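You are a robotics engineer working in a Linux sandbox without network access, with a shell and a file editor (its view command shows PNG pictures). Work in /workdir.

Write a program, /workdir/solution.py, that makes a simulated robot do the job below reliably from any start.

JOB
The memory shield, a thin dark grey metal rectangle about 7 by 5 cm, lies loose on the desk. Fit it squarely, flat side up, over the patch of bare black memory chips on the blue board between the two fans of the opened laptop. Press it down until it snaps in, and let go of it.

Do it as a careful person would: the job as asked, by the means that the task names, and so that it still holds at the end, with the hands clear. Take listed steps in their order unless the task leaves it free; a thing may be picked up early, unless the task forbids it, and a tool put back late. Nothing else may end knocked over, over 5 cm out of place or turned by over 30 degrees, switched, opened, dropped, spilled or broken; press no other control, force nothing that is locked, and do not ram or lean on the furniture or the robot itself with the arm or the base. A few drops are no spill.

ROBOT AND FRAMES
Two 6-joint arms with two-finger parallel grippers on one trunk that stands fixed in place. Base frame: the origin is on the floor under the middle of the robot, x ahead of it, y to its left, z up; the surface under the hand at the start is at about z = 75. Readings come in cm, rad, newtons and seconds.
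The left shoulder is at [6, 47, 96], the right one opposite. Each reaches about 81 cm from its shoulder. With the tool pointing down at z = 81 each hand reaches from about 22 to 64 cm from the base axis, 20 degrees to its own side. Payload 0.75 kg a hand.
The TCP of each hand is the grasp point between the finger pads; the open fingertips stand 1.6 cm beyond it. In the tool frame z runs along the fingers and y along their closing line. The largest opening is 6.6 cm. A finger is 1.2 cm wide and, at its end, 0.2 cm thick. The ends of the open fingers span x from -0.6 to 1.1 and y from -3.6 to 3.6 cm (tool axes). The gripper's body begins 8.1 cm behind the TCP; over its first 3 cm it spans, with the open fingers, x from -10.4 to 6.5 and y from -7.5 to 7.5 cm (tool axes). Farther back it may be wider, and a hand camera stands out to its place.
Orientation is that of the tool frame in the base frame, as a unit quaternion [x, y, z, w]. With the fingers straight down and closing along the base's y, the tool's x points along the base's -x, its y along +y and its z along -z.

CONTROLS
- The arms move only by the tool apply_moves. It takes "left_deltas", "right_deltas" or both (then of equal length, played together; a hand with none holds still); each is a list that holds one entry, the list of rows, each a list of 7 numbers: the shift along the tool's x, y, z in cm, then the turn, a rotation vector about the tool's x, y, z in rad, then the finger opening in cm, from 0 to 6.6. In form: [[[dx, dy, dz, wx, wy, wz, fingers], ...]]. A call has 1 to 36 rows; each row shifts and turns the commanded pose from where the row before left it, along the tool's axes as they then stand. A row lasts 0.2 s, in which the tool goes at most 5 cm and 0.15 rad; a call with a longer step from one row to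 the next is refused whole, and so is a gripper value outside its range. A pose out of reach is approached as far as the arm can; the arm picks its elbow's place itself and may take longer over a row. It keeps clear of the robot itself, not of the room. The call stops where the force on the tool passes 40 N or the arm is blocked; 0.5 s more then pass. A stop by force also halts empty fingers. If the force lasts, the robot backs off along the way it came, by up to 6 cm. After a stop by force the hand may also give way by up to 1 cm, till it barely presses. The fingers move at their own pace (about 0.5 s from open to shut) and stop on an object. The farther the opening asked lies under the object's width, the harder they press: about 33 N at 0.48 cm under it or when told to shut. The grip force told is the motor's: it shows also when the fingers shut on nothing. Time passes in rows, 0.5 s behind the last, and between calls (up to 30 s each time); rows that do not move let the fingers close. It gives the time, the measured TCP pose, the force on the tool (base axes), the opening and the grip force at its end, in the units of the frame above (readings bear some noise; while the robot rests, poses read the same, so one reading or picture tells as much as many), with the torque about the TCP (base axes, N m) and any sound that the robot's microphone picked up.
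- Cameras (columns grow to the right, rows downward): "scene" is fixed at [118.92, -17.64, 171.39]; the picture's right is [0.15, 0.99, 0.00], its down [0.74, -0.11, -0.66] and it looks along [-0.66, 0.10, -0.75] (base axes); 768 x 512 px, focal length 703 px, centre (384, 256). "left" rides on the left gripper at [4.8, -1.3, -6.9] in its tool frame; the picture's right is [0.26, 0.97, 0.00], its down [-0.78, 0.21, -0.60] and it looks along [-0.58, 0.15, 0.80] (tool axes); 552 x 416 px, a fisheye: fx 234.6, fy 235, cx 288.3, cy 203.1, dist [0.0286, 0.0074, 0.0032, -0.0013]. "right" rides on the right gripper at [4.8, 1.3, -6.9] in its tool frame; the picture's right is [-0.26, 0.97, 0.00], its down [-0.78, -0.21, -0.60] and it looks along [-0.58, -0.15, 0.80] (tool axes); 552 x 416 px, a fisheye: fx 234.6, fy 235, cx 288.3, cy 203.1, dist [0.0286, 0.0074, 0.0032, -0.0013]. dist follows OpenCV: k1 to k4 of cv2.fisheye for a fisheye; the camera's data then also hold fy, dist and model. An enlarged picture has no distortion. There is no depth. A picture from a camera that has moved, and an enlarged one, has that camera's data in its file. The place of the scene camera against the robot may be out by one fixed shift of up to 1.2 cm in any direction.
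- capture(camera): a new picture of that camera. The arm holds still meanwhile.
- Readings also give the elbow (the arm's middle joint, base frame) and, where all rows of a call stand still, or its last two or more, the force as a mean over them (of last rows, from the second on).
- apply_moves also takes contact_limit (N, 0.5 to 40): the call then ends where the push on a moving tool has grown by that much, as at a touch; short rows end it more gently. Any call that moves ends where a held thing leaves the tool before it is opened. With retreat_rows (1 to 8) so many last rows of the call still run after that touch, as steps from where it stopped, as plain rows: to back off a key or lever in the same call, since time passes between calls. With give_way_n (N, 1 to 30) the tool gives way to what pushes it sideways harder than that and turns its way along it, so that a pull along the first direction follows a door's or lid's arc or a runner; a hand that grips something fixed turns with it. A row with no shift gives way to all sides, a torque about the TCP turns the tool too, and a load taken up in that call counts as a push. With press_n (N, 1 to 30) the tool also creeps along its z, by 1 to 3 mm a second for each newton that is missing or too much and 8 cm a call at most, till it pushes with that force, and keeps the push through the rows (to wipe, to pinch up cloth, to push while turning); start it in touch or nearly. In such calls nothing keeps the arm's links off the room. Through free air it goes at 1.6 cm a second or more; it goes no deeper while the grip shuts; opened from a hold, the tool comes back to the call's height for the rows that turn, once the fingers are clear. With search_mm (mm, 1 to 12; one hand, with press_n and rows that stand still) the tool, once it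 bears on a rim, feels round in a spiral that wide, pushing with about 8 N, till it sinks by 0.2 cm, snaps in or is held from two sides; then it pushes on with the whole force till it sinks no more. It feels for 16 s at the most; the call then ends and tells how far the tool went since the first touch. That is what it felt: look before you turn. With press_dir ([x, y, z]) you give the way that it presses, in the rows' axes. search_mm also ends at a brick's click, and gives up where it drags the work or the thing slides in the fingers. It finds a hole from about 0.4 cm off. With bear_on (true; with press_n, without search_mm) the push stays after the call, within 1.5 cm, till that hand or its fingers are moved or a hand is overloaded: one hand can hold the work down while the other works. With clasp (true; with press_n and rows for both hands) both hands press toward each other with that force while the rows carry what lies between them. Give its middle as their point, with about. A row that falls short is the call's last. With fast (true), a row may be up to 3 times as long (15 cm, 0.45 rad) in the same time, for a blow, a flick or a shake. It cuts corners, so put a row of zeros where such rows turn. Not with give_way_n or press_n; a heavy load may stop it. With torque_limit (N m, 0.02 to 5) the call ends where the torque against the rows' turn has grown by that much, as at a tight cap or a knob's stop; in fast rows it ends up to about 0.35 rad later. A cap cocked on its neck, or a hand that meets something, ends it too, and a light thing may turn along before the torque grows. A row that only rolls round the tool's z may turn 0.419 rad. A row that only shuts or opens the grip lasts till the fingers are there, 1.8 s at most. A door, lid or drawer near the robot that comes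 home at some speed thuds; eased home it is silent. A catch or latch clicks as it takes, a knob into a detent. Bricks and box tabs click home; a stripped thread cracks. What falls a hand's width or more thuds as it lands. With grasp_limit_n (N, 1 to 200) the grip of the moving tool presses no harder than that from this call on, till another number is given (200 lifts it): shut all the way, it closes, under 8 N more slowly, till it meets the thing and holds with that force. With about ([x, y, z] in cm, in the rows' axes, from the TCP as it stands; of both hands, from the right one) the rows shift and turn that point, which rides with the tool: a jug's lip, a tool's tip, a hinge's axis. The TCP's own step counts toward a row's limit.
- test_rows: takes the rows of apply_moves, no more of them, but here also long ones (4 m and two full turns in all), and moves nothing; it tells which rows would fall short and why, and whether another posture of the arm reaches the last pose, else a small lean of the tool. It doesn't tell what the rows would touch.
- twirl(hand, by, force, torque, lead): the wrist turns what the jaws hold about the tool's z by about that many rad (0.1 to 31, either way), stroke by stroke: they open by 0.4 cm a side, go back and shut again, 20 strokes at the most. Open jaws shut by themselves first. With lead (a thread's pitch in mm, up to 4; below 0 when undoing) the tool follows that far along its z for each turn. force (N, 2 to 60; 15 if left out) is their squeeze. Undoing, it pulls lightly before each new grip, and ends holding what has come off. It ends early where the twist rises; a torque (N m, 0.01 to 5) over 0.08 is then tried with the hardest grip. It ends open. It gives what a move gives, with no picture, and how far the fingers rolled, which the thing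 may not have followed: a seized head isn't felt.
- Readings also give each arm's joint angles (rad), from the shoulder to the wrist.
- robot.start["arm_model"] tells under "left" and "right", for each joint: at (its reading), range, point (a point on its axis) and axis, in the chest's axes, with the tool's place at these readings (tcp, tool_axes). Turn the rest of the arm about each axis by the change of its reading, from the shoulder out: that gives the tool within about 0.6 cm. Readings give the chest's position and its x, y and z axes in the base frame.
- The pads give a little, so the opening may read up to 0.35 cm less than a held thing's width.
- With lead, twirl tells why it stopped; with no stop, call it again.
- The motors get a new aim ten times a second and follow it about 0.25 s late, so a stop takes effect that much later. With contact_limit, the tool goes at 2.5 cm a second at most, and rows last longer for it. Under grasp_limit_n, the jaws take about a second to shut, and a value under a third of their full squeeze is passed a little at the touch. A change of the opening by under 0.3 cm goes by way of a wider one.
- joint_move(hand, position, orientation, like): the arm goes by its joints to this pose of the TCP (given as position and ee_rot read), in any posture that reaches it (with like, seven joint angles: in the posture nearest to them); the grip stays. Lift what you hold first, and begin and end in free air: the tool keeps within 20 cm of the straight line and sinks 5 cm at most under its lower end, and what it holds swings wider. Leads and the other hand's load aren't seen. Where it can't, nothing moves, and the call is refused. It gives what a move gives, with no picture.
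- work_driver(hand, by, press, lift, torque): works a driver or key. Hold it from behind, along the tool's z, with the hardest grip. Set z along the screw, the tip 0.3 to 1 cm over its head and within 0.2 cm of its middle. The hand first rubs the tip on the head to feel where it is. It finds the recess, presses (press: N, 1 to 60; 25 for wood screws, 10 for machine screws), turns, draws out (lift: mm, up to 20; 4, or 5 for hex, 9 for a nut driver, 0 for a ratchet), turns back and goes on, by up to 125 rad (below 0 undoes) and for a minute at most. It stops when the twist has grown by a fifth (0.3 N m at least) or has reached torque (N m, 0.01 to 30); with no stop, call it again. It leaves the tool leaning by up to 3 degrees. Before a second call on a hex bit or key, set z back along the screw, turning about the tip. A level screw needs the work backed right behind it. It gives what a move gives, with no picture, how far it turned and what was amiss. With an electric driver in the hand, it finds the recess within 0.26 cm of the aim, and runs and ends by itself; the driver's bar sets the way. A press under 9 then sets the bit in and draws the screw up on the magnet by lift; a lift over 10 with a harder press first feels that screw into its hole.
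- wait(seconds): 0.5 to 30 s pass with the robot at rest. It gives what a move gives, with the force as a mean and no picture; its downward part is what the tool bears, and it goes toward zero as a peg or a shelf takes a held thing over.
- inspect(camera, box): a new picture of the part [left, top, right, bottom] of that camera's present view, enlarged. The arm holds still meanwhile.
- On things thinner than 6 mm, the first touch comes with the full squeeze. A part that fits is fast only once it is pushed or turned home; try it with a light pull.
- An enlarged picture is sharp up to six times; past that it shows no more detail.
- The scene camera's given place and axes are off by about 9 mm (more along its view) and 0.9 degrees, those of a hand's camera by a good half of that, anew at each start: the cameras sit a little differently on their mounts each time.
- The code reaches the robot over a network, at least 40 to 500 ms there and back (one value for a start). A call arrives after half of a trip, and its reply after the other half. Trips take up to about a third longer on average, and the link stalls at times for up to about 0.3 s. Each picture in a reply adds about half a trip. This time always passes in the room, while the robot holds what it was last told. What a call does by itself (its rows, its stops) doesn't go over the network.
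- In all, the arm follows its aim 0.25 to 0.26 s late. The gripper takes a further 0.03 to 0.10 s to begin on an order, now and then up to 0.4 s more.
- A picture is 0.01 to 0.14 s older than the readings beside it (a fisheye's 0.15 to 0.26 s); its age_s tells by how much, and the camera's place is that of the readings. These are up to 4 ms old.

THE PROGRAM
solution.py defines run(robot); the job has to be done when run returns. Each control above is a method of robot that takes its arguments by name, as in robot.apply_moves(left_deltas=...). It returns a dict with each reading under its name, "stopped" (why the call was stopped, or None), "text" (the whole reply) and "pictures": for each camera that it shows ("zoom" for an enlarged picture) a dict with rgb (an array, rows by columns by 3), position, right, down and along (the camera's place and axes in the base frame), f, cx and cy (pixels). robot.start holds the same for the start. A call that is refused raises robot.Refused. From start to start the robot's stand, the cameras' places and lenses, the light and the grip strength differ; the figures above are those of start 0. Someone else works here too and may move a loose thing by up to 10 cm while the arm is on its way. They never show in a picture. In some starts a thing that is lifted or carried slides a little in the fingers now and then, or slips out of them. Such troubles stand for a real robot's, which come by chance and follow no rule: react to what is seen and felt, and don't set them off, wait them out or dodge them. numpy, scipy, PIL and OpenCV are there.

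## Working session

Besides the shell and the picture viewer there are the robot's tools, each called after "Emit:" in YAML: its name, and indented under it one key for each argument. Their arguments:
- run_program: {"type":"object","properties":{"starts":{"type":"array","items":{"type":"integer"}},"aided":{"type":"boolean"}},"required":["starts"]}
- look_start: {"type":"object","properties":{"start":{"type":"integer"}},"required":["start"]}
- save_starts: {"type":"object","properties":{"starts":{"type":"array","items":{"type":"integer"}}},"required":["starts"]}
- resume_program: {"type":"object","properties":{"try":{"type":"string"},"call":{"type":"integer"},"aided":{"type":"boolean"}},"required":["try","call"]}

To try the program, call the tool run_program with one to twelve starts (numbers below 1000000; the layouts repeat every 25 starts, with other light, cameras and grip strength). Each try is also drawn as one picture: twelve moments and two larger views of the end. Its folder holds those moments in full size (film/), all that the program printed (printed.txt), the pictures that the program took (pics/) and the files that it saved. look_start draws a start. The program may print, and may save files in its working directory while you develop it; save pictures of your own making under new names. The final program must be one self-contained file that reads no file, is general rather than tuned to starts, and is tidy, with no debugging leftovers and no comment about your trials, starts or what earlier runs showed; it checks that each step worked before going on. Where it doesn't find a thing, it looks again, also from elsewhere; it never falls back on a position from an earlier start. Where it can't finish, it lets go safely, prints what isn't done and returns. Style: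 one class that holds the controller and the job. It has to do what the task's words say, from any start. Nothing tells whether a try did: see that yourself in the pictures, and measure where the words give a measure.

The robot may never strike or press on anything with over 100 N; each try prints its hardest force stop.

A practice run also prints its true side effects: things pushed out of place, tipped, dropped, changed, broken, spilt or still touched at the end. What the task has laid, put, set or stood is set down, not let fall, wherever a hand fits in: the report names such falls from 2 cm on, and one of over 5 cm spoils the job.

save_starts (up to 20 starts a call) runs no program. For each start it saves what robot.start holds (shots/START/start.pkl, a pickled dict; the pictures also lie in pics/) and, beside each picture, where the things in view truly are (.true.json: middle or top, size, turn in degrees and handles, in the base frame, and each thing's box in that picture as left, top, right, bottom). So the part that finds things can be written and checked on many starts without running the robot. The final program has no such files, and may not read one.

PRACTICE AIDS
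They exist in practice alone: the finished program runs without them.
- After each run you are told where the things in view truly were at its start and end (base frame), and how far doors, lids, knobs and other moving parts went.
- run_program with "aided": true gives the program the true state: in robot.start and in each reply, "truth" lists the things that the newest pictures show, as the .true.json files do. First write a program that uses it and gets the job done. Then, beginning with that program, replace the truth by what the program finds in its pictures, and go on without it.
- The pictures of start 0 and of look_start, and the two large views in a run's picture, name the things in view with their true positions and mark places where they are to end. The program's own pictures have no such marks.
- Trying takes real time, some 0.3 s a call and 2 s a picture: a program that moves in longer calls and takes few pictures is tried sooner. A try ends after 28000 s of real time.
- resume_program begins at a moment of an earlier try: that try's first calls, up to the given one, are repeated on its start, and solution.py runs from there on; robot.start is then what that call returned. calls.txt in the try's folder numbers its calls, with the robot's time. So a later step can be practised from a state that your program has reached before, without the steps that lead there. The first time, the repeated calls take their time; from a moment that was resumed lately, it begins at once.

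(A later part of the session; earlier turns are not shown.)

View /workdir/v/end033.png

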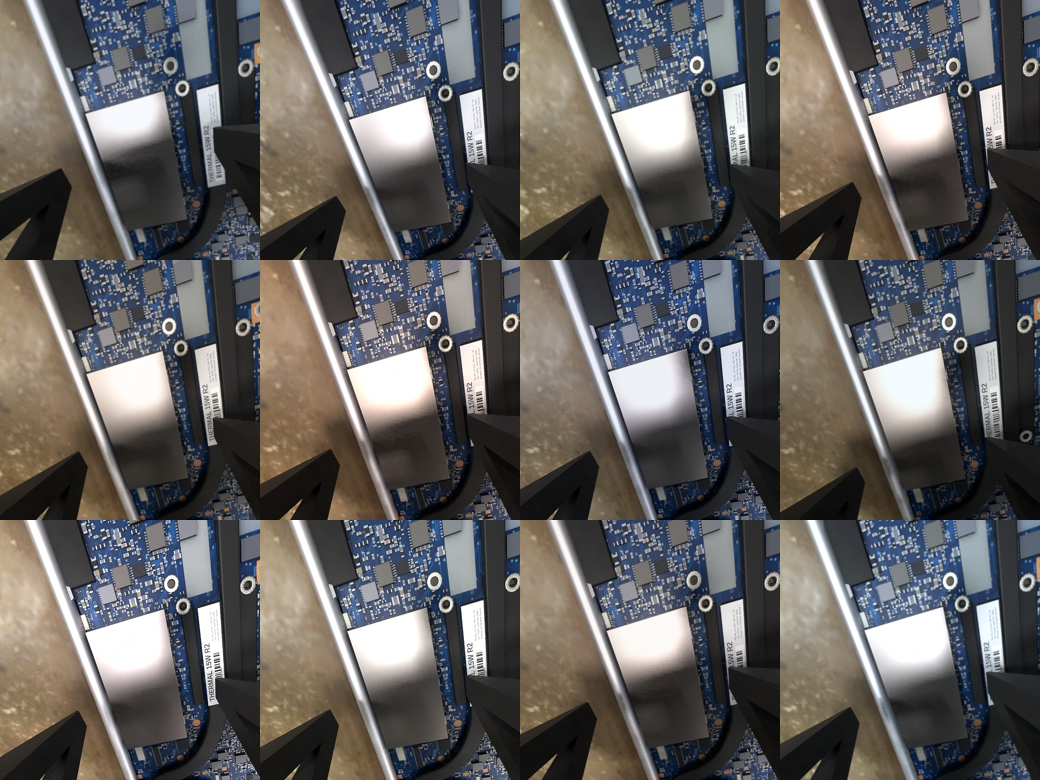

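View /workdir/runs/033_start109/film.png

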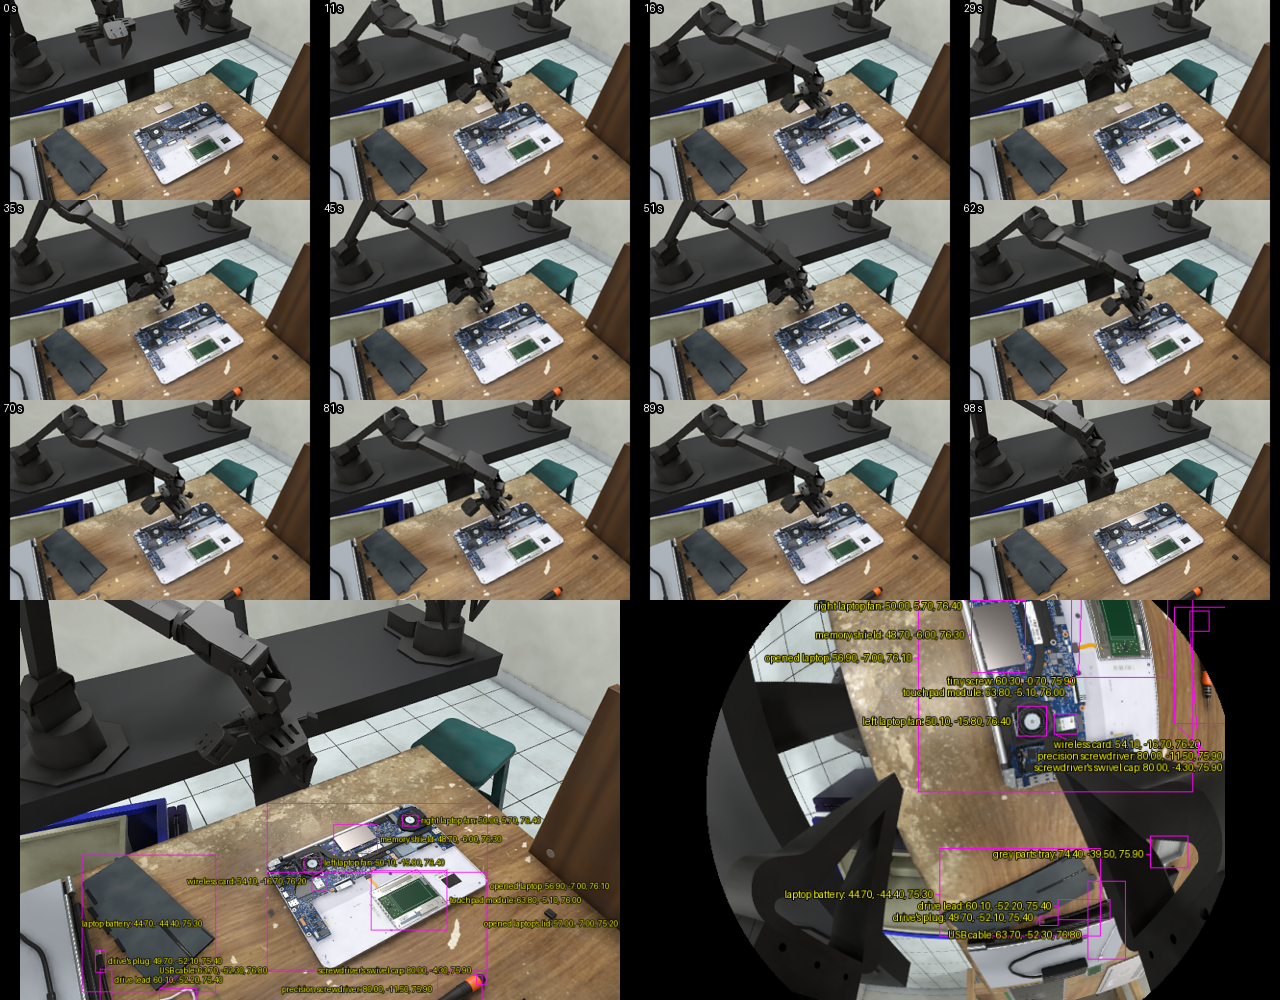

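Emit:
run_program:
  starts: [2012,3113,4214,5315,6416,7517,8618,9719,10820,11921,13022,14123]

```text
start 2012: the program ran to its end; ended at 90 s after 67 calls; force stops 0; side effects: none; picture: runs/034_start2012/film.png
truly, at the start (base frame, cm): opened laptop middle [51.9, -2.0, 76.1], turned 90.0 degrees; right laptop fan middle [45.0, 10.7, 76.4], turned to -0.0 degrees (shut 0.0, open 360.0); memory shield middle [35.0, -2.0, 75.2], turned -90.0 degrees; left laptop fan middle [45.1, -10.8, 76.4], turned to -0.0 degrees (shut 0.0, open 360.0); opened laptop's lid middle [52.0, -2.0, 75.2], turned to -0.0 degrees (shut 0.0, open 130.0); wireless card middle [49.1, -11.7, 76.2], turned 90.0 degrees; laptop battery middle [39.7, -39.4, 75.3], turned -166.0 degrees; touchpad module middle [58.8, -0.1, 76.0], turned 90.0 degrees; drive's plug middle [44.7, -47.1, 75.4], turned -180.0 degrees; drive lead middle [55.1, -47.2, 75.4]; USB cable middle [58.7, -47.2, 76.8]
truly, at the end (base frame, cm): opened laptop middle [51.9, -2.0, 76.1], turned 90.0 degrees; left laptop fan middle [45.1, -10.8, 76.4], turned to -0.0 degrees (shut 0.0, open 360.0); memory shield middle [43.7, -1.0, 76.3], turned -90.0 degrees; wireless card middle [49.1, -11.7, 76.2], turned 90.0 degrees; opened laptop's lid middle [52.0, -2.0, 75.2], turned to -0.0 degrees (shut 0.0, open 130.0); right laptop fan middle [45.0, 10.7, 76.4], turned to -0.0 degrees (shut 0.0, open 360.0); tiny screw middle [55.3, 4.3, 75.9], turned 90.0 degrees; touchpad module middle [58.9, -0.1, 76.0], turned 90.0 degrees; laptop battery middle [39.7, -39.4, 75.3], turned -166.0 degrees; precision screwdriver middle [75.0, -6.5, 75.9], turned -90.0 degrees; drive's plug middle [44.7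, -47.1, 75.4], turned -180.0 degrees; screwdriver's swivel cap middle [75.0, 0.7, 75.9], turned to -0.0 degrees (shut 0.0, open 360.0); grey parts tray middle [69.4, -34.5, 75.9], turned -90.0 degrees; drive lead middle [55.1, -47.2, 75.4]
truly, parts that move: right laptop fan turns from 0 (shut) to 360 (open) degrees: -0 at the start, -0 to -0 on the way, -0 at the end; left laptop fan turns from 0 (shut) to 360 (open) degrees: -0 at the start, -0 to -0 on the way, -0 at the end; opened laptop's lid turns from 0 (shut) to 130 (open) degrees: -0 at the start, -0 to -0 on the way, -0 at the end; tweezers leaf turns from 0 (shut) to 4 (open) degrees: -0 at the start, -0 to -0 on the way, -0 at the end; screwdriver's swivel cap turns from 0 (shut) to 360 (open) degrees: -0 at the start, -0 to -0 on the way, -0 at the end
The shield is snapped in over the memory chips.

start 3113: the program ran to its end; ended at 103 s after 58 calls; force stops 0; side effects: none; picture: runs/034_start3113/film.png
truly, at the start (base frame, cm): opened laptop middle [51.9, -2.0, 76.1], turned 90.0 degrees; right laptop fan middle [45.0, 10.7, 76.4], turned to -0.0 degrees (shut 0.0, open 360.0); memory shield middle [35.0, -2.0, 75.2], turned -90.0 degrees; left laptop fan middle [45.1, -10.8, 76.4], turned to -0.0 degrees (shut 0.0, open 360.0); wireless card middle [49.1, -11.7, 76.2], turned 90.0 degrees; opened laptop's lid middle [52.0, -2.0, 75.2], turned to -0.0 degrees (shut 0.0, open 130.0); laptop battery middle [39.7, -39.4, 75.3], turned -166.0 degrees; touchpad module middle [58.8, -0.1, 76.0], turned 90.0 degrees; drive's plug middle [44.7, -47.1, 75.4], turned -180.0 degrees; drive lead middle [55.1, -47.2, 75.4]; USB cable middle [58.7, -47.2, 76.8]; adapter's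 barrel plug middle [50.4, -53.1, 78.5], turned 0.0 degrees; grey parts tray middle [69.4, -34.5, 75.9], turned -90.0 degrees; hinge cover middle [72.3, 18.5, 75.3], turned -85.0 degrees; adapter lead middle [39.6, -58.7, 78.5]; USB plug middle [69.7, -41.6, 75.3], turned -8.0 degrees
truly, at the end (base frame, cm): opened laptop middle [51.9, -2.0, 76.1], turned 90.0 degrees; left laptop fan middle [45.1, -10.8, 76.4], turned to 0.0 degrees (shut 0.0, open 360.0); wireless card middle [49.1, -11.7, 76.2], turned 90.0 degrees; memory shield middle [43.7, -1.0, 76.3], turned -90.0 degrees; opened laptop's lid middle [52.0, -2.0, 75.2], turned to -0.0 degrees (shut 0.0, open 130.0); right laptop fan middle [45.0, 10.7, 76.4], turned to 0.0 degrees (shut 0.0, open 360.0); touchpad module middle [58.9, -0.1, 76.0], turned 90.0 degrees; laptop battery middle [39.7, -39.4, 75.3], turned -166.0 degrees; drive's plug middle [44.7, -47.1, 75.4], turned -180.0 degrees; precision screwdriver middle [75.0, -6.5, 75.9], turned -90.0 degrees; screwdriver's swivel cap middle [75.0, 0.8, 75.9], turned to -0.0 degrees (shut 0.0, open 360.0); grey parts tray middle [69.4, -34.5, 75.9], turned -90.0 degrees; drive lead middle [55.1, -47.2, 75.4]; USB cable middle [58.7, -47.2, 76.8]
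truly, parts that move: right laptop fan turns from 0 (shut) to 360 (open) degrees: -0 at the start, -0 to -0 on the way, 0 at the end; left laptop fan turns from 0 (shut) to 360 (open) degrees: -0 at the start, -0 to -0 on the way, 0 at the end; opened laptop's lid turns from 0 (shut) to 130 (open) degrees: -0 at the start, -0 to -0 on the way, -0 at the end; screwdriver's swivel cap turns from 0 (shut) to 360 (open) degrees: -0 at the start, -0 to -0 on the way, -0 at the end
The shield is snapped in over the memory chips.

start 4214: the program ran to its end; ended at 116 s after 70 calls; force stops 0; side effects: none; picture: runs/034_start4214/film.png
truly, at the start (base frame, cm): opened laptop middle [51.9, -2.0, 76.1], turned 90.0 degrees; right laptop fan middle [45.0, 10.7, 76.4], turned to -0.0 degrees (shut 0.0, open 360.0); memory shield middle [35.0, -2.0, 75.2], turned -90.0 degrees; left laptop fan middle [45.1, -10.8, 76.4], turned to -0.0 degrees (shut 0.0, open 360.0); wireless card middle [49.1, -11.7, 76.2], turned 90.0 degrees; opened laptop's lid middle [52.0, -2.0, 75.2], turned to -0.0 degrees (shut 0.0, open 130.0); touchpad module middle [58.8, -0.1, 76.0], turned 90.0 degrees; laptop battery middle [39.7, -39.4, 75.3], turned -166.0 degrees; hinge cover middle [72.3, 18.5, 75.3], turned -85.0 degrees; drive's plug middle [44.7, -47.1, 75.4], turned -180.0 degrees; drive lead middle [55.1, -47.2, 75.4]; adapter's barrel plug middle [50.3, -53.1, 78.5], turned 0.0 degrees; USB cable middle [58.7, -47.2, 76.8]; screwdriver's swivel cap middle [75.0, 0.7, 75.9], turned to -0.0 degrees (shut 0.0, open 360.0); grey parts tray middle [69.4, -34.5, 75.9], turned -90.0 degrees
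truly, at the end (base frame, cm): opened laptop middle [51.9, -2.0, 76.1], turned 90.0 degrees; left laptop fan middle [45.1, -10.8, 76.4], turned to 0.0 degrees (shut 0.0, open 360.0); wireless card middle [49.1, -11.7, 76.2], turned 90.0 degrees; memory shield middle [43.7, -1.0, 76.3], turned -90.0 degrees; opened laptop's lid middle [52.0, -2.0, 75.2], turned to -0.0 degrees (shut 0.0, open 130.0); right laptop fan middle [45.0, 10.7, 76.4], turned to 0.0 degrees (shut 0.0, open 360.0); touchpad module middle [58.9, -0.1, 76.0], turned 90.0 degrees; laptop battery middle [39.7, -39.4, 75.3], turned -166.0 degrees; drive's plug middle [44.7, -47.1, 75.4], turned -180.0 degrees; precision screwdriver middle [75.0, -6.5, 75.9], turned -90.0 degrees; screwdriver's swivel cap middle [75.0, 0.7, 75.9], turned to -0.0 degrees (shut 0.0, open 360.0); grey parts tray middle [69.4, -34.5, 75.9], turned -90.0 degrees; drive lead middle [55.1, -47.2, 75.4]; USB cable middle [58.7, -47.2, 76.8]
truly, parts that move: right laptop fan turns from 0 (shut) to 360 (open) degrees: -0 at the start, -0 to -0 on the way, 0 at the end; left laptop fan turns from 0 (shut) to 360 (open) degrees: -0 at the start, -0 to -0 on the way, 0 at the end; opened laptop's lid turns from 0 (shut) to 130 (open) degrees: -0 at the start, -0 to -0 on the way, -0 at the end; screwdriver's swivel cap turns from 0 (shut) to 360 (open) degrees: -0 at the start, -0 to -0 on the way, -0 at the end
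The shield is snapped in over the memory chips.

start 5315: the program ran to its end; ended at 102 s after 77 calls; force stops 0; side effects: none; picture: runs/034_start5315/film.png
truly, at the start (base frame, cm): opened laptop middle [51.9, -2.0, 76.1], turned 90.0 degrees; right laptop fan middle [45.0, 10.7, 76.4], turned to -0.0 degrees (shut 0.0, open 360.0); memory shield middle [35.0, -2.0, 75.2], turned -90.0 degrees; opened laptop's lid middle [52.0, -2.0, 75.2], turned to -0.0 degrees (shut 0.0, open 130.0); left laptop fan middle [45.1, -10.8, 76.4], turned to -0.0 degrees (shut 0.0, open 360.0); touchpad module middle [58.8, -0.1, 76.0], turned 90.0 degrees; wireless card middle [49.1, -11.7, 76.2], turned 90.0 degrees; hinge cover middle [72.3, 18.5, 75.3], turned -85.0 degrees; laptop battery middle [39.7, -39.4, 75.3], turned -166.0 degrees; screwdriver's swivel cap middle [75.0, 0.7, 75.9], turned to -0.0 degrees (shut 0.0, open 360.0); precision screwdriver middle [75.0, -6.5, 75.9], turned -90.0 degrees
truly, at the end (base frame, cm): opened laptop middle [51.9, -2.0, 76.1], turned 90.0 degrees; left laptop fan middle [45.1, -10.8, 76.4], turned to 0.0 degrees (shut 0.0, open 360.0); wireless card middle [49.1, -11.7, 76.2], turned 90.0 degrees; memory shield middle [43.7, -1.0, 76.3], turned -90.0 degrees; opened laptop's lid middle [52.0, -2.0, 75.2], turned to -0.0 degrees (shut 0.0, open 130.0); right laptop fan middle [45.0, 10.7, 76.4], turned to 0.0 degrees (shut 0.0, open 360.0); tiny screw middle [55.3, 4.3, 75.9], turned 90.0 degrees; touchpad module middle [58.9, -0.1, 76.0], turned 90.0 degrees; laptop battery middle [39.7, -39.4, 75.3], turned -166.0 degrees; drive's plug middle [44.7, -47.1, 75.4], turned -180.0 degrees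; precision screwdriver middle [75.0, -6.5, 75.9], turned -90.0 degrees; screwdriver's swivel cap middle [75.0, 0.7, 75.9], turned to -0.0 degrees (shut 0.0, open 360.0); grey parts tray middle [69.4, -34.5, 75.9], turned -90.0 degrees; drive lead middle [55.1, -47.2, 75.4]; USB cable middle [58.7, -47.2, 76.8]
truly, parts that move: right laptop fan turns from 0 (shut) to 360 (open) degrees: -0 at the start, -0 to -0 on the way, 0 at the end; opened laptop's lid turns from 0 (shut) to 130 (open) degrees: -0 at the start, -0 to -0 on the way, -0 at the end; left laptop fan turns from 0 (shut) to 360 (open) degrees: -0 at the start, -0 to -0 on the way, 0 at the end; screwdriver's swivel cap turns from 0 (shut) to 360 (open) degrees: -0 at the start, -0 to -0 on the way, -0 at the end; tweezers leaf turns from 0 (shut) to 4 (open) degrees: -0 at the start, -0 to -0 on the way, -0 at the end
The shield is snapped in over the memory chips.

start 6416: the program ran to its end; ended at 124 s after 65 calls; force stops 0; side effects: none; picture: runs/034_start6416/film.png
truly, at the start (base frame, cm): opened laptop middle [51.9, -2.0, 76.1], turned 90.0 degrees; right laptop fan middle [45.0, 10.7, 76.4], turned to -0.0 degrees (shut 0.0, open 360.0); left laptop fan middle [45.1, -10.8, 76.4], turned to -0.0 degrees (shut 0.0, open 360.0); memory shield middle [35.0, -2.0, 75.2], turned -90.0 degrees; wireless card middle [49.1, -11.7, 76.2], turned 90.0 degrees; laptop battery middle [39.7, -39.4, 75.3], turned -166.0 degrees; opened laptop's lid middle [52.0, -2.0, 75.2], turned to -0.0 degrees (shut 0.0, open 130.0); touchpad module middle [58.8, -0.1, 76.0], turned 90.0 degrees; drive's plug middle [44.7, -47.1, 75.4], turned -180.0 degrees; drive lead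 middle [55.1, -47.2, 75.4]; adapter's barrel plug middle [50.4, -53.1, 78.5], turned 0.0 degrees; USB cable middle [58.7, -47.2, 76.8]
truly, at the end (base frame, cm): opened laptop middle [51.9, -2.0, 76.1], turned 90.0 degrees; left laptop fan middle [45.1, -10.8, 76.4], turned to -0.0 degrees (shut 0.0, open 360.0); memory shield middle [43.7, -1.0, 76.3], turned -90.0 degrees; wireless card middle [49.1, -11.7, 76.2], turned 90.0 degrees; opened laptop's lid middle [52.0, -2.0, 75.2], turned to -0.0 degrees (shut 0.0, open 130.0); right laptop fan middle [45.0, 10.7, 76.4], turned to -0.0 degrees (shut 0.0, open 360.0); tiny screw middle [55.3, 4.3, 75.9], turned 90.0 degrees; touchpad module middle [58.9, -0.1, 76.0], turned 90.0 degrees; laptop battery middle [39.7, -39.4, 75.3], turned -166.0 degrees; precision screwdriver middle [75.0, -6.5, 75.9], turned -90.0 degrees; drive's plug middle [44.7, -47.1, 75.4], turned -180.0 degrees; screwdriver's swivel cap middle [75.0, 0.8, 75.9], turned to -0.0 degrees (shut 0.0, open 360.0); grey parts tray middle [69.4, -34.5, 75.9], turned -90.0 degrees; drive lead middle [55.1, -47.2, 75.4]
truly, parts that move: right laptop fan turns from 0 (shut) to 360 (open) degrees: -0 at the start, -0 to -0 on the way, -0 at the end; left laptop fan turns from 0 (shut) to 360 (open) degrees: -0 at the start, -0 to -0 on the way, -0 at the end; opened laptop's lid turns from 0 (shut) to 130 (open) degrees: -0 at the start, -0 to -0 on the way, -0 at the end; screwdriver's swivel cap turns from 0 (shut) to 360 (open) degrees: -0 at the start, -0 to -0 on the way, -0 at the end; tweezers leaf turns from 0 (shut) to 4 (open) degrees: -0 at the start, -0 to -0 on the way, -0 at the end
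The shield is snapped in over the memory chips.

start 7517: the program ran to its end; ended at 99 s after 69 calls; force stops 0; side effects: none; picture: runs/034_start7517/film.png
truly, at the start (base frame, cm): opened laptop middle [51.9, -2.0, 76.1], turned 90.0 degrees; right laptop fan middle [45.0, 10.7, 76.4], turned to -0.0 degrees (shut 0.0, open 360.0); left laptop fan middle [45.1, -10.8, 76.4], turned to -0.0 degrees (shut 0.0, open 360.0); wireless card middle [49.1, -11.7, 76.2], turned 90.0 degrees; memory shield middle [35.0, -2.0, 75.2], turned -90.0 degrees; opened laptop's lid middle [52.0, -2.0, 75.2], turned to -0.0 degrees (shut 0.0, open 130.0); touchpad module middle [58.8, -0.1, 76.0], turned 90.0 degrees; laptop battery middle [39.7, -39.4, 75.3], turned -166.0 degrees; hinge cover middle [72.3, 18.5, 75.3], turned -85.0 degrees; drive's plug middle [44.7, -47.1, 75.4], turned -180.0 degrees; screwdriver's swivel cap middle [75.0, 0.7, 75.9], turned to -0.0 degrees (shut 0.0, open 360.0); drive lead middle [55.1, -47.2, 75.4]; grey parts tray middle [69.4, -34.5, 75.9], turned -90.0 degrees; USB cable middle [58.7, -47.2, 76.8]; precision screwdriver middle [75.0, -6.5, 75.9], turned -90.0 degrees; adapter's barrel plug middle [50.3, -53.1, 78.5], turned 0.0 degrees
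truly, at the end (base frame, cm): opened laptop middle [51.9, -2.0, 76.1], turned 90.0 degrees; left laptop fan middle [45.1, -10.8, 76.4], turned to 0.0 degrees (shut 0.0, open 360.0); memory shield middle [43.7, -1.0, 76.3], turned -91.0 degrees; wireless card middle [49.1, -11.7, 76.2], turned 90.0 degrees; opened laptop's lid middle [52.0, -2.0, 75.2], turned to -0.0 degrees (shut 0.0, open 130.0); right laptop fan middle [45.0, 10.7, 76.4], turned to 0.0 degrees (shut 0.0, open 360.0); tiny screw middle [55.3, 4.3, 75.9], turned 90.0 degrees; touchpad module middle [58.9, -0.1, 76.0], turned 90.0 degrees; laptop battery middle [39.7, -39.4, 75.3], turned -166.0 degrees; precision screwdriver middle [75.0, -6.5, 75.9], turned -90.0 degrees; drive's plug middle [44.7, -47.1, 75.4], turned -180.0 degrees; screwdriver's swivel cap middle [75.0, 0.7, 75.9], turned to -0.0 degrees (shut 0.0, open 360.0); drive lead middle [55.1, -47.2, 75.4]; USB cable middle [58.7, -47.2, 76.8]
truly, parts that move: right laptop fan turns from 0 (shut) to 360 (open) degrees: -0 at the start, -0 to -0 on the way, 0 at the end; left laptop fan turns from 0 (shut) to 360 (open) degrees: -0 at the start, -0 to -0 on the way, 0 at the end; opened laptop's lid turns from 0 (shut) to 130 (open) degrees: -0 at the start, -0 to -0 on the way, -0 at the end; screwdriver's swivel cap turns from 0 (shut) to 360 (open) degrees: -0 at the start, -0 to -0 on the way, -0 at the end
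The shield is snapped in over the memory chips.

start 8618: the program ran to its end; ended at 112 s after 73 calls; force stops 0; side effects: none; picture: runs/034_start8618/film.png
truly, at the start (base frame, cm): opened laptop middle [51.9, -2.0, 76.1], turned 90.0 degrees; right laptop fan middle [45.0, 10.7, 76.4], turned to -0.0 degrees (shut 0.0, open 360.0); left laptop fan middle [45.1, -10.8, 76.4], turned to -0.0 degrees (shut 0.0, open 360.0); memory shield middle [35.0, -2.0, 75.2], turned -90.0 degrees; wireless card middle [49.1, -11.7, 76.2], turned 90.0 degrees; opened laptop's lid middle [52.0, -2.0, 75.2], turned to -0.0 degrees (shut 0.0, open 130.0); touchpad module middle [58.8, -0.1, 76.0], turned 90.0 degrees; laptop battery middle [39.7, -39.4, 75.3], turned -166.0 degrees; hinge cover middle [72.3, 18.5, 75.3], turned -85.0 degrees; drive's plug middle [44.7, -47.1, 75.4], turned -180.0 degrees
truly, at the end (base frame, cm): opened laptop middle [51.9, -2.0, 76.1], turned 90.0 degrees; left laptop fan middle [45.1, -10.8, 76.4], turned to -0.0 degrees (shut 0.0, open 360.0); memory shield middle [43.7, -1.0, 76.3], turned -90.0 degrees; wireless card middle [49.1, -11.7, 76.2], turned 90.0 degrees; opened laptop's lid middle [52.0, -2.0, 75.2], turned to -0.0 degrees (shut 0.0, open 130.0); right laptop fan middle [45.0, 10.7, 76.4], turned to -0.0 degrees (shut 0.0, open 360.0); tiny screw middle [55.3, 4.3, 75.9], turned 90.0 degrees; touchpad module middle [58.9, -0.1, 76.0], turned 90.0 degrees; laptop battery middle [39.7, -39.4, 75.3], turned -166.0 degrees; precision screwdriver middle [75.0, -6.5, 75.9], turned -90.0 degrees; screwdriver's swivel cap middle [75.0, 0.7, 75.9], turned to -0.0 degrees (shut 0.0, open 360.0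); drive's plug middle [44.7, -47.1, 75.4], turned -180.0 degrees; grey parts tray middle [69.4, -34.5, 75.9], turned -90.0 degrees; drive lead middle [55.1, -47.2, 75.4]
truly, parts that move: right laptop fan turns from 0 (shut) to 360 (open) degrees: -0 at the start, -0 to -0 on the way, -0 at the end; left laptop fan turns from 0 (shut) to 360 (open) degrees: -0 at the start, -0 to -0 on the way, -0 at the end; opened laptop's lid turns from 0 (shut) to 130 (open) degrees: -0 at the start, -0 to -0 on the way, -0 at the end; screwdriver's swivel cap turns from 0 (shut) to 360 (open) degrees: -0 at the start, -0 to -0 on the way, -0 at the end; tweezers leaf turns from 0 (shut) to 4 (open) degrees: -0 at the start, -0 to -0 on the way, -0 at the end
The shield is snapped in over the memory chips.

start 9719: the program ran to its end; ended at 117 s after 66 calls; force stops 0; side effects: none; picture: runs/034_start9719/film.png
truly, at the start (base frame, cm): opened laptop middle [51.9, -2.0, 76.1], turned 90.0 degrees; left laptop fan middle [45.1, -10.8, 76.4], turned to -0.0 degrees (shut 0.0, open 360.0); right laptop fan middle [45.0, 10.7, 76.4], turned to -0.0 degrees (shut 0.0, open 360.0); wireless card middle [49.1, -11.7, 76.2], turned 90.0 degrees; memory shield middle [35.0, -2.0, 75.2], turned -90.0 degrees; laptop battery middle [39.7, -39.4, 75.3], turned -166.0 degrees; opened laptop's lid middle [52.0, -2.0, 75.2], turned to -0.0 degrees (shut 0.0, open 130.0); drive's plug middle [44.7, -47.1, 75.4], turned -180.0 degrees; touchpad module middle [58.8, -0.1, 76.0], turned 90.0 degrees; drive lead middle [55.1, -47.2, 75.4]; adapter's barrel plug middle [50.4, -53.1, 78.5], turned 0.0 degrees; USB cable middle [58.7, -47.2, 76.8]; grey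 parts tray middle [69.4, -34.5, 75.9], turned -90.0 degrees
truly, at the end (base frame, cm): opened laptop middle [51.9, -2.0, 76.1], turned 90.0 degrees; left laptop fan middle [45.1, -10.8, 76.4], turned to -0.0 degrees (shut 0.0, open 360.0); memory shield middle [43.7, -1.0, 76.3], turned -90.0 degrees; wireless card middle [49.1, -11.7, 76.2], turned 90.0 degrees; opened laptop's lid middle [52.0, -2.0, 75.2], turned to -0.0 degrees (shut 0.0, open 130.0); right laptop fan middle [45.0, 10.7, 76.4], turned to -0.0 degrees (shut 0.0, open 360.0); touchpad module middle [58.9, -0.1, 76.0], turned 90.0 degrees; laptop battery middle [39.7, -39.4, 75.3], turned -166.0 degrees; precision screwdriver middle [75.0, -6.5, 75.9], turned -90.0 degrees; drive's plug middle [44.7, -47.1, 75.4], turned -180.0 degrees; screwdriver's swivel cap middle [75.0, 0.8, 75.9], turned to -0.0 degrees (shut 0.0, open 360.0); grey parts tray middle [69.4, -34.5, 75.9], turned -90.0 degrees; drive lead middle [55.1, -47.2, 75.4]
truly, parts that move: left laptop fan turns from 0 (shut) to 360 (open) degrees: -0 at the start, -0 to -0 on the way, -0 at the end; right laptop fan turns from 0 (shut) to 360 (open) degrees: -0 at the start, -0 to -0 on the way, -0 at the end; opened laptop's lid turns from 0 (shut) to 130 (open) degrees: -0 at the start, -0 to -0 on the way, -0 at the end; screwdriver's swivel cap turns from 0 (shut) to 360 (open) degrees: -0 at the start, -0 to -0 on the way, -0 at the end
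The shield is snapped in over the memory chips.

start 10820: the program ran to its end; ended at 113 s after 69 calls; force stops 0; side effects: none; picture: runs/034_start10820/film.png
truly, at the start (base frame, cm): opened laptop middle [51.9, -2.0, 76.1], turned 90.0 degrees; right laptop fan middle [45.0, 10.7, 76.4], turned to -0.0 degrees (shut 0.0, open 360.0); memory shield middle [35.0, -2.0, 75.2], turned -90.0 degrees; left laptop fan middle [45.1, -10.8, 76.4], turned to -0.0 degrees (shut 0.0, open 360.0); opened laptop's lid middle [52.0, -2.0, 75.2], turned to -0.0 degrees (shut 0.0, open 130.0); wireless card middle [49.1, -11.7, 76.2], turned 90.0 degrees; touchpad module middle [58.8, -0.1, 76.0], turned 90.0 degrees; laptop battery middle [39.7, -39.4, 75.3], turned -166.0 degrees; drive's plug middle [44.7, -47.1, 75.4], turned -180.0 degrees; hinge cover middle [72.3, 18.5, 75.3], turned -85.0 degrees; drive lead middle [55.1, -47.2, 75.4]; screwdriver's swivel cap middle [75.0, 0.7, 75.9], turned to -0.0 degrees (shut 0.0, open 360.0); adapter's barrel plug middle [50.3, -53.1, 78.5], turned 0.0 degrees; USB cable middle [58.7, -47.2, 76.8]; grey parts tray middle [69.4, -34.5, 75.9], turned -90.0 degrees; precision screwdriver middle [75.0, -6.5, 75.9], turned -90.0 degrees
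truly, at the end (base frame, cm): opened laptop middle [51.9, -2.0, 76.1], turned 90.0 degrees; left laptop fan middle [45.1, -10.8, 76.4], turned to -0.0 degrees (shut 0.0, open 360.0); memory shield middle [43.7, -1.0, 76.3], turned -90.0 degrees; wireless card middle [49.1, -11.7, 76.2], turned 90.0 degrees; opened laptop's lid middle [52.0, -2.0, 75.2], turned to -0.0 degrees (shut 0.0, open 130.0); right laptop fan middle [45.0, 10.7, 76.4], turned to -0.0 degrees (shut 0.0, open 360.0); touchpad module middle [58.9, -0.1, 76.0], turned 90.0 degrees; laptop battery middle [39.7, -39.4, 75.3], turned -166.0 degrees; precision screwdriver middle [75.0, -6.5, 75.9], turned -90.0 degrees; drive's plug middle [44.7, -47.1, 75.4], turned -180.0 degrees; screwdriver's swivel cap middle [75.0, 0.7, 75.9], turned to -0.0 degrees (shut 0.0, open 360.0); grey parts tray middle [69.4, -34.5, 75.9], turned -90.0 degrees; drive lead middle [55.1, -47.2, 75.4]
truly, parts that move: right laptop fan turns from 0 (shut) to 360 (open) degrees: -0 at the start, -0 to -0 on the way, -0 at the end; left laptop fan turns from 0 (shut) to 360 (open) degrees: -0 at the start, -0 to -0 on the way, -0 at the end; opened laptop's lid turns from 0 (shut) to 130 (open) degrees: -0 at the start, -0 to -0 on the way, -0 at the end; screwdriver's swivel cap turns from 0 (shut) to 360 (open) degrees: -0 at the start, -0 to -0 on the way, -0 at the end; tweezers leaf turns from 0 (shut) to 4 (open) degrees: -0 at the start, -0 to -0 on the way, -0 at the end
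The shield is snapped in over the memory chips.

start 11921: the program ran to its end; ended at 92 s after 65 calls; force stops 0; side effects: none; picture: runs/034_start11921/film.png
truly, at the start (base frame, cm): opened laptop middle [51.9, -2.0, 76.1], turned 90.0 degrees; right laptop fan middle [45.0, 10.7, 76.4], turned to -0.0 degrees (shut 0.0, open 360.0); memory shield middle [35.0, -2.0, 75.2], turned -90.0 degrees; left laptop fan middle [45.1, -10.8, 76.4], turned to -0.0 degrees (shut 0.0, open 360.0); wireless card middle [49.1, -11.7, 76.2], turned 90.0 degrees; opened laptop's lid middle [52.0, -2.0, 75.2], turned to -0.0 degrees (shut 0.0, open 130.0); touchpad module middle [58.8, -0.1, 76.0], turned 90.0 degrees; laptop battery middle [39.7, -39.4, 75.3], turned -166.0 degrees; drive's plug middle [44.7, -47.1, 75.4], turned -180.0 degrees
truly, at the end (base frame, cm): opened laptop middle [51.9, -2.0, 76.1], turned 90.0 degrees; left laptop fan middle [45.1, -10.8, 76.4], turned to -0.0 degrees (shut 0.0, open 360.0); memory shield middle [43.7, -1.0, 76.3], turned -90.0 degrees; wireless card middle [49.1, -11.7, 76.2], turned 90.0 degrees; opened laptop's lid middle [52.0, -2.0, 75.2], turned to -0.0 degrees (shut 0.0, open 130.0); right laptop fan middle [45.0, 10.7, 76.4], turned to -0.0 degrees (shut 0.0, open 360.0); tiny screw middle [55.3, 4.3, 75.9], turned 90.0 degrees; touchpad module middle [58.9, -0.1, 76.0], turned 90.0 degrees; laptop battery middle [39.7, -39.4, 75.3], turned -166.0 degrees; precision screwdriver middle [75.0, -6.5, 75.9], turned -90.0 degrees; drive's plug middle [44.7, -47.1, 75.4], turned -180.0 degrees; screwdriver's swivel cap middle [75.0, 0.7, 75.9], turned to -0.0 degrees (shut 0.0, open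 360.0); grey parts tray middle [69.4, -34.5, 75.9], turned -90.0 degrees; drive lead middle [55.1, -47.2, 75.4]; USB cable middle [58.7, -47.2, 76.8]
truly, parts that move: right laptop fan turns from 0 (shut) to 360 (open) degrees: -0 at the start, -0 to -0 on the way, -0 at the end; left laptop fan turns from 0 (shut) to 360 (open) degrees: -0 at the start, -0 to -0 on the way, -0 at the end; opened laptop's lid turns from 0 (shut) to 130 (open) degrees: -0 at the start, -0 to -0 on the way, -0 at the end; screwdriver's swivel cap turns from 0 (shut) to 360 (open) degrees: -0 at the start, -0 to -0 on the way, -0 at the end
The shield is snapped in over the memory chips.

start 13022: the program ran to its end; ended at 88 s after 61 calls; force stops 0; side effects: none; picture: runs/034_start13022/film.png
truly, at the start (base frame, cm): opened laptop middle [51.9, -2.0, 76.1], turned 90.0 degrees; right laptop fan middle [45.0, 10.7, 76.4], turned to -0.0 degrees (shut 0.0, open 360.0); left laptop fan middle [45.1, -10.8, 76.4], turned to -0.0 degrees (shut 0.0, open 360.0); memory shield middle [35.0, -2.0, 75.2], turned -90.0 degrees; wireless card middle [49.1, -11.7, 76.2], turned 90.0 degrees; opened laptop's lid middle [52.0, -2.0, 75.2], turned to -0.0 degrees (shut 0.0, open 130.0); touchpad module middle [58.8, -0.1, 76.0], turned 90.0 degrees; laptop battery middle [39.7, -39.4, 75.3], turned -166.0 degrees; hinge cover middle [72.3, 18.5, 75.3], turned -85.0 degrees; drive's plug middle [44.7, -47.1, 75.4], turned -180.0 degrees
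truly, at the end (base frame, cm): opened laptop middle [51.9, -2.0, 76.1], turned 90.0 degrees; left laptop fan middle [45.1, -10.8, 76.4], turned to -0.0 degrees (shut 0.0, open 360.0); memory shield middle [43.7, -1.0, 76.3], turned -89.0 degrees; wireless card middle [49.1, -11.7, 76.2], turned 90.0 degrees; opened laptop's lid middle [52.0, -2.0, 75.2], turned to -0.0 degrees (shut 0.0, open 130.0); right laptop fan middle [45.0, 10.7, 76.4], turned to -0.0 degrees (shut 0.0, open 360.0); touchpad module middle [58.9, -0.1, 76.0], turned 90.0 degrees; laptop battery middle [39.7, -39.4, 75.3], turned -166.0 degrees; precision screwdriver middle [75.0, -6.5, 75.9], turned -90.0 degrees; drive's plug middle [44.7, -47.1, 75.4], turned -180.0 degrees; screwdriver's swivel cap middle [75.0, 0.7, 75.9], turned to -0.0 degrees (shut 0.0, open 360.0); grey parts tray middle [69.4, -34.5, 75.9], turned -90.0 degrees; drive lead middle [55.1, -47.2, 75.4]; USB cable middle [58.7, -47.2, 76.8]
truly, parts that move: right laptop fan turns from 0 (shut) to 360 (open) degrees: -0 at the start, -0 to -0 on the way, -0 at the end; left laptop fan turns from 0 (shut) to 360 (open) degrees: -0 at the start, -0 to -0 on the way, -0 at the end; opened laptop's lid turns from 0 (shut) to 130 (open) degrees: -0 at the start, -0 to -0 on the way, -0 at the end; screwdriver's swivel cap turns from 0 (shut) to 360 (open) degrees: -0 at the start, -0 to -0 on the way, -0 at the end; tweezers leaf turns from 0 (shut) to 4 (open) degrees: -0 at the start, -0 to -0 on the way, -0 at the end
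The shield is snapped in over the memory chips.

start 14123: the program ran to its end; ended at 92 s after 64 calls; force stops 0; side effects: none; picture: runs/034_start14123/film.png
truly, at the start (base frame, cm): opened laptop middle [51.9, -2.0, 76.1], turned 90.0 degrees; right laptop fan middle [45.0, 10.7, 76.4], turned to -0.0 degrees (shut 0.0, open 360.0); left laptop fan middle [45.1, -10.8, 76.4], turned to -0.0 degrees (shut 0.0, open 360.0); wireless card middle [49.1, -11.7, 76.2], turned 90.0 degrees; memory shield middle [35.0, -2.0, 75.2], turned -90.0 degrees; opened laptop's lid middle [52.0, -2.0, 75.2], turned to -0.0 degrees (shut 0.0, open 130.0); laptop battery middle [39.7, -39.4, 75.3], turned -166.0 degrees; touchpad module middle [58.8, -0.1, 76.0], turned 90.0 degrees; drive's plug middle [44.7, -47.1, 75.4], turned -180.0 degrees; hinge cover middle [72.3, 18.5, 75.3], turned -85.0 degrees; drive lead middle [55.1, -47.2, 75.4]; USB cable middle [58.7, -47.2, 76.8]; adapter's barrel plug middle [50.3, -53.1, 78.5], turned 0.0 degrees; grey parts tray middle [69.4, -34.5, 75.9], turned -90.0 degrees
truly, at the end (base frame, cm): opened laptop middle [51.9, -2.0, 76.1], turned 90.0 degrees; left laptop fan middle [45.1, -10.8, 76.4], turned to 0.0 degrees (shut 0.0, open 360.0); memory shield middle [43.7, -1.0, 76.3], turned -90.0 degrees; wireless card middle [49.1, -11.7, 76.2], turned 90.0 degrees; opened laptop's lid middle [52.0, -2.0, 75.2], turned to -0.0 degrees (shut 0.0, open 130.0); right laptop fan middle [45.0, 10.7, 76.4], turned to 0.0 degrees (shut 0.0, open 360.0); touchpad module middle [58.9, -0.1, 76.0], turned 90.0 degrees; laptop battery middle [39.7, -39.4, 75.3], turned -166.0 degrees; drive's plug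 middle [44.7, -47.1, 75.4], turned -180.0 degrees; precision screwdriver middle [75.0, -6.5, 75.9], turned -90.0 degrees; screwdriver's swivel cap middle [75.0, 0.7, 75.9], turned to -0.0 degrees (shut 0.0, open 360.0); grey parts tray middle [69.4, -34.5, 75.9], turned -90.0 degrees; drive lead middle [55.1, -47.2, 75.4]; USB cable middle [58.7, -47.2, 76.8]
truly, parts that move: right laptop fan turns from 0 (shut) to 360 (open) degrees: -0 at the start, -0 to -0 on the way, 0 at the end; left laptop fan turns from 0 (shut) to 360 (open) degrees: -0 at the start, -0 to -0 on the way, 0 at the end; opened laptop's lid turns from 0 (shut) to 130 (open) degrees: -0 at the start, -0 to -0 on the way, -0 at the end; screwdriver's swivel cap turns from 0 (shut) to 360 (open) degrees: -0 at the start, -0 to -0 on the way, -0 at the end; tweezers leaf turns from 0 (shut) to 4 (open) degrees: -0 at the start, -0 to -0 on the way, -0 at the end
The shield is snapped in over the memory chips.
```

Emit:
run_program:
  starts: [1,21,23]
  aided: true

```text
start 1: the program ran to its end; ended at 96 s after 80 calls; force stops 0; side effects: none; picture: runs/035_start1/film.png
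truly, at the start (base frame, cm): opened laptop middle [46.9, -2.0, 76.1], turned 90.0 degrees; right laptop fan middle [40.0, 10.7, 76.4], turned to -0.0 degrees (shut 0.0, open 360.0); memory shield middle [30.0, -2.0, 75.2], turned -90.0 degrees; left laptop fan middle [40.1, -10.8, 76.4], turned to -0.0 degrees (shut 0.0, open 360.0); wireless card middle [44.1, -11.7, 76.2], turned 90.0 degrees; opened laptop's lid middle [47.0, -2.0, 75.2], turned to -0.0 degrees (shut 0.0, open 130.0); touchpad module middle [53.8, -0.1, 76.0], turned 90.0 degrees; laptop battery middle [34.7, -39.4, 75.3], turned -166.0 degrees; drive's plug middle [39.7, -47.1, 75.4], turned -180.0 degrees
truly, at the end (base frame, cm): opened laptop middle [46.9, -2.0, 76.1], turned 90.0 degrees; left laptop fan middle [40.1, -10.8, 76.4], turned to -0.0 degrees (shut 0.0, open 360.0); memory shield middle [38.7, -1.0, 76.3], turned -90.0 degrees; wireless card middle [44.1, -11.7, 76.2], turned 90.0 degrees; opened laptop's lid middle [47.0, -2.0, 75.2], turned to -0.0 degrees (shut 0.0, open 130.0); right laptop fan middle [40.0, 10.7, 76.4], turned to -0.0 degrees (shut 0.0, open 360.0); tiny screw middle [50.3, 4.3, 75.9], turned 90.0 degrees; touchpad module middle [53.9, -0.1, 76.0], turned 90.0 degrees; laptop battery middle [34.7, -39.4, 75.3], turned -166.0 degrees; precision screwdriver middle [70.0, -6.5, 75.9], turned -90.0 degrees; drive's plug middle [39.7, -47.1, 75.4], turned -180.0 degrees; screwdriver's swivel cap middle [70.0, 0.8, 75.9], turned to -0.0 degrees (shut 0.0, open 360.0); grey parts tray middle [64.4, -34.5, 75.9], turned -90.0 degrees; drive lead middle [50.1, -47.2, 75.4]; USB cable middle [53.7, -47.2, 76.8]
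truly, parts that move: right laptop fan turns from 0 (shut) to 360 (open) degrees: -0 at the start, -0 to -0 on the way, -0 at the end; left laptop fan turns from 0 (shut) to 360 (open) degrees: -0 at the start, -0 to -0 on the way, -0 at the end; opened laptop's lid turns from 0 (shut) to 130 (open) degrees: -0 at the start, -0 to -0 on the way, -0 at the end; screwdriver's swivel cap turns from 0 (shut) to 360 (open) degrees: -0 at the start, -0 to -0 on the way, -0 at the end
The shield is snapped in over the memory chips.

start 21: the program ran to its end; ended at 116 s after 73 calls; force stops 0; side effects: none; picture: runs/035_start21/film.png
truly, at the start (base frame, cm): opened laptop middle [51.9, -2.0, 76.1], turned 90.0 degrees; right laptop fan middle [45.0, 10.7, 76.4], turned to -0.0 degrees (shut 0.0, open 360.0); memory shield middle [35.0, -2.0, 75.2], turned -90.0 degrees; left laptop fan middle [45.1, -10.8, 76.4], turned to -0.0 degrees (shut 0.0, open 360.0); wireless card middle [49.1, -11.7, 76.2], turned 90.0 degrees; opened laptop's lid middle [52.0, -2.0, 75.2], turned to -0.0 degrees (shut 0.0, open 130.0); laptop battery middle [39.7, -39.4, 75.3], turned -166.0 degrees; touchpad module middle [58.8, -0.1, 76.0], turned 90.0 degrees; drive's plug middle [44.7, -47.1, 75.4], turned -180.0 degrees; drive lead middle [55.1, -47.2, 75.4]; USB cable middle [58.7, -47.2, 76.8]; adapter's barrel plug middle [50.4, -53.1, 78.5], turned 0.0 degrees; grey parts tray middle [69.4, -34.5, 75.9], turned -90.0 degrees; hinge cover middle [72.3, 18.5, 75.3], turned -85.0 degrees; USB plug middle [69.7, -41.6, 75.3], turned -8.0 degrees; adapter lead middle [39.6, -58.7, 78.5]
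truly, at the end (base frame, cm): opened laptop middle [51.9, -2.0, 76.1], turned 90.0 degrees; left laptop fan middle [45.1, -10.8, 76.4], turned to -0.0 degrees (shut 0.0, open 360.0); memory shield middle [43.7, -1.0, 76.3], turned -90.0 degrees; wireless card middle [49.1, -11.7, 76.2], turned 90.0 degrees; opened laptop's lid middle [52.0, -2.0, 75.2], turned to -0.0 degrees (shut 0.0, open 130.0); right laptop fan middle [45.0, 10.7, 76.4], turned to -0.0 degrees (shut 0.0, open 360.0); tiny screw middle [55.3, 4.3, 75.9], turned 90.0 degrees; touchpad module middle [58.8, -0.1, 76.0], turned 90.0 degrees; laptop battery middle [39.7, -39.4, 75.3], turned -166.0 degrees; precision screwdriver middle [75.0, -6.5, 75.9], turned -90.0 degrees; drive's plug middle [44.7, -47.1, 75.4], turned -180.0 degrees; screwdriver's swivel cap middle [75.0, 0.8, 75.9], turned to -0.0 degrees (shut 0.0, open 360.0); grey parts tray middle [69.4, -34.5, 75.9], turned -90.0 degrees; drive lead middle [55.1, -47.2, 75.4]
truly, parts that move: right laptop fan turns from 0 (shut) to 360 (open) degrees: -0 at the start, -0 to -0 on the way, -0 at the end; left laptop fan turns from 0 (shut) to 360 (open) degrees: -0 at the start, -0 to -0 on the way, -0 at the end; opened laptop's lid turns from 0 (shut) to 130 (open) degrees: -0 at the start, -0 to -0 on the way, -0 at the end; screwdriver's swivel cap turns from 0 (shut) to 360 (open) degrees: -0 at the start, -0 to -0 on the way, -0 at the end; tweezers leaf turns from 0 (shut) to 4 (open) degrees: -0 at the start, -0 to -0 on the way, -0 at the end
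The shield is snapped in over the memory chips.

start 23: the program ran to its end; ended at 83 s after 62 calls; force stops 0; side effects: none; picture: runs/035_start23/film.png
truly, at the start (base frame, cm): opened laptop middle [51.9, -2.0, 76.1], turned 90.0 degrees; right laptop fan middle [45.0, 10.7, 76.4], turned to -0.0 degrees (shut 0.0, open 360.0); left laptop fan middle [45.1, -10.8, 76.4], turned to -0.0 degrees (shut 0.0, open 360.0); wireless card middle [49.1, -11.7, 76.2], turned 90.0 degrees; memory shield middle [35.0, -2.0, 75.2], turned -90.0 degrees; laptop battery middle [39.7, -39.4, 75.3], turned -166.0 degrees; opened laptop's lid middle [52.0, -2.0, 75.2], turned to -0.0 degrees (shut 0.0, open 130.0); touchpad module middle [58.8, -0.1, 76.0], turned 90.0 degrees; drive's plug middle [44.7, -47.1, 75.4], turned -180.0 degrees; hinge cover middle [72.3, 18.5, 75.3], turned -85.0 degrees; drive lead middle [55.1, -47.2, 75.4]; adapter's barrel plug middle [50.3, -53.1, 78.5], turned 0.0 degrees; USB cable middle [58.7, -47.2, 76.8]; grey parts tray middle [69.4, -34.5, 75.9], turned -90.0 degrees; adapter lead middle [39.6, -58.7, 78.5]
truly, at the end (base frame, cm): opened laptop middle [51.9, -2.0, 76.1], turned 90.0 degrees; left laptop fan middle [45.1, -10.8, 76.4], turned to 0.0 degrees (shut 0.0, open 360.0); wireless card middle [49.1, -11.7, 76.2], turned 90.0 degrees; memory shield middle [43.7, -1.0, 76.3], turned -90.0 degrees; opened laptop's lid middle [52.0, -2.0, 75.2], turned to -0.0 degrees (shut 0.0, open 130.0); right laptop fan middle [45.0, 10.7, 76.4], turned to 0.0 degrees (shut 0.0, open 360.0); touchpad module middle [58.9, -0.1, 76.0], turned 90.0 degrees; laptop battery middle [39.7, -39.4, 75.3],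 turned -166.0 degrees; drive's plug middle [44.7, -47.1, 75.4], turned -180.0 degrees; precision screwdriver middle [75.0, -6.5, 75.9], turned -90.0 degrees; screwdriver's swivel cap middle [75.0, 0.7, 75.9], turned to -0.0 degrees (shut 0.0, open 360.0); grey parts tray middle [69.4, -34.5, 75.9], turned -90.0 degrees; drive lead middle [55.1, -47.2, 75.4]; USB cable middle [58.7, -47.2, 76.8]
truly, parts that move: right laptop fan turns from 0 (shut) to 360 (open) degrees: -0 at the start, -0 to -0 on the way, 0 at the end; left laptop fan turns from 0 (shut) to 360 (open) degrees: -0 at the start, -0 to -0 on the way, 0 at the end; opened laptop's lid turns from 0 (shut) to 130 (open) degrees: -0 at the start, -0 to -0 on the way, -0 at the end; tweezers leaf turns from 0 (shut) to 4 (open) degrees: -0 at the start, -0 to -0 on the way, -0 at the end; screwdriver's swivel cap turns from 0 (shut) to 360 (open) degrees: -0 at the start, -0 to -0 on the way, -0 at the end
The shield is snapped in over the memory chips.
```

```bash
cd /workdir && cmp final.py solution.py && cmp solution.py runs/034_start14123/solution.py && echo same
```

```text
same
```

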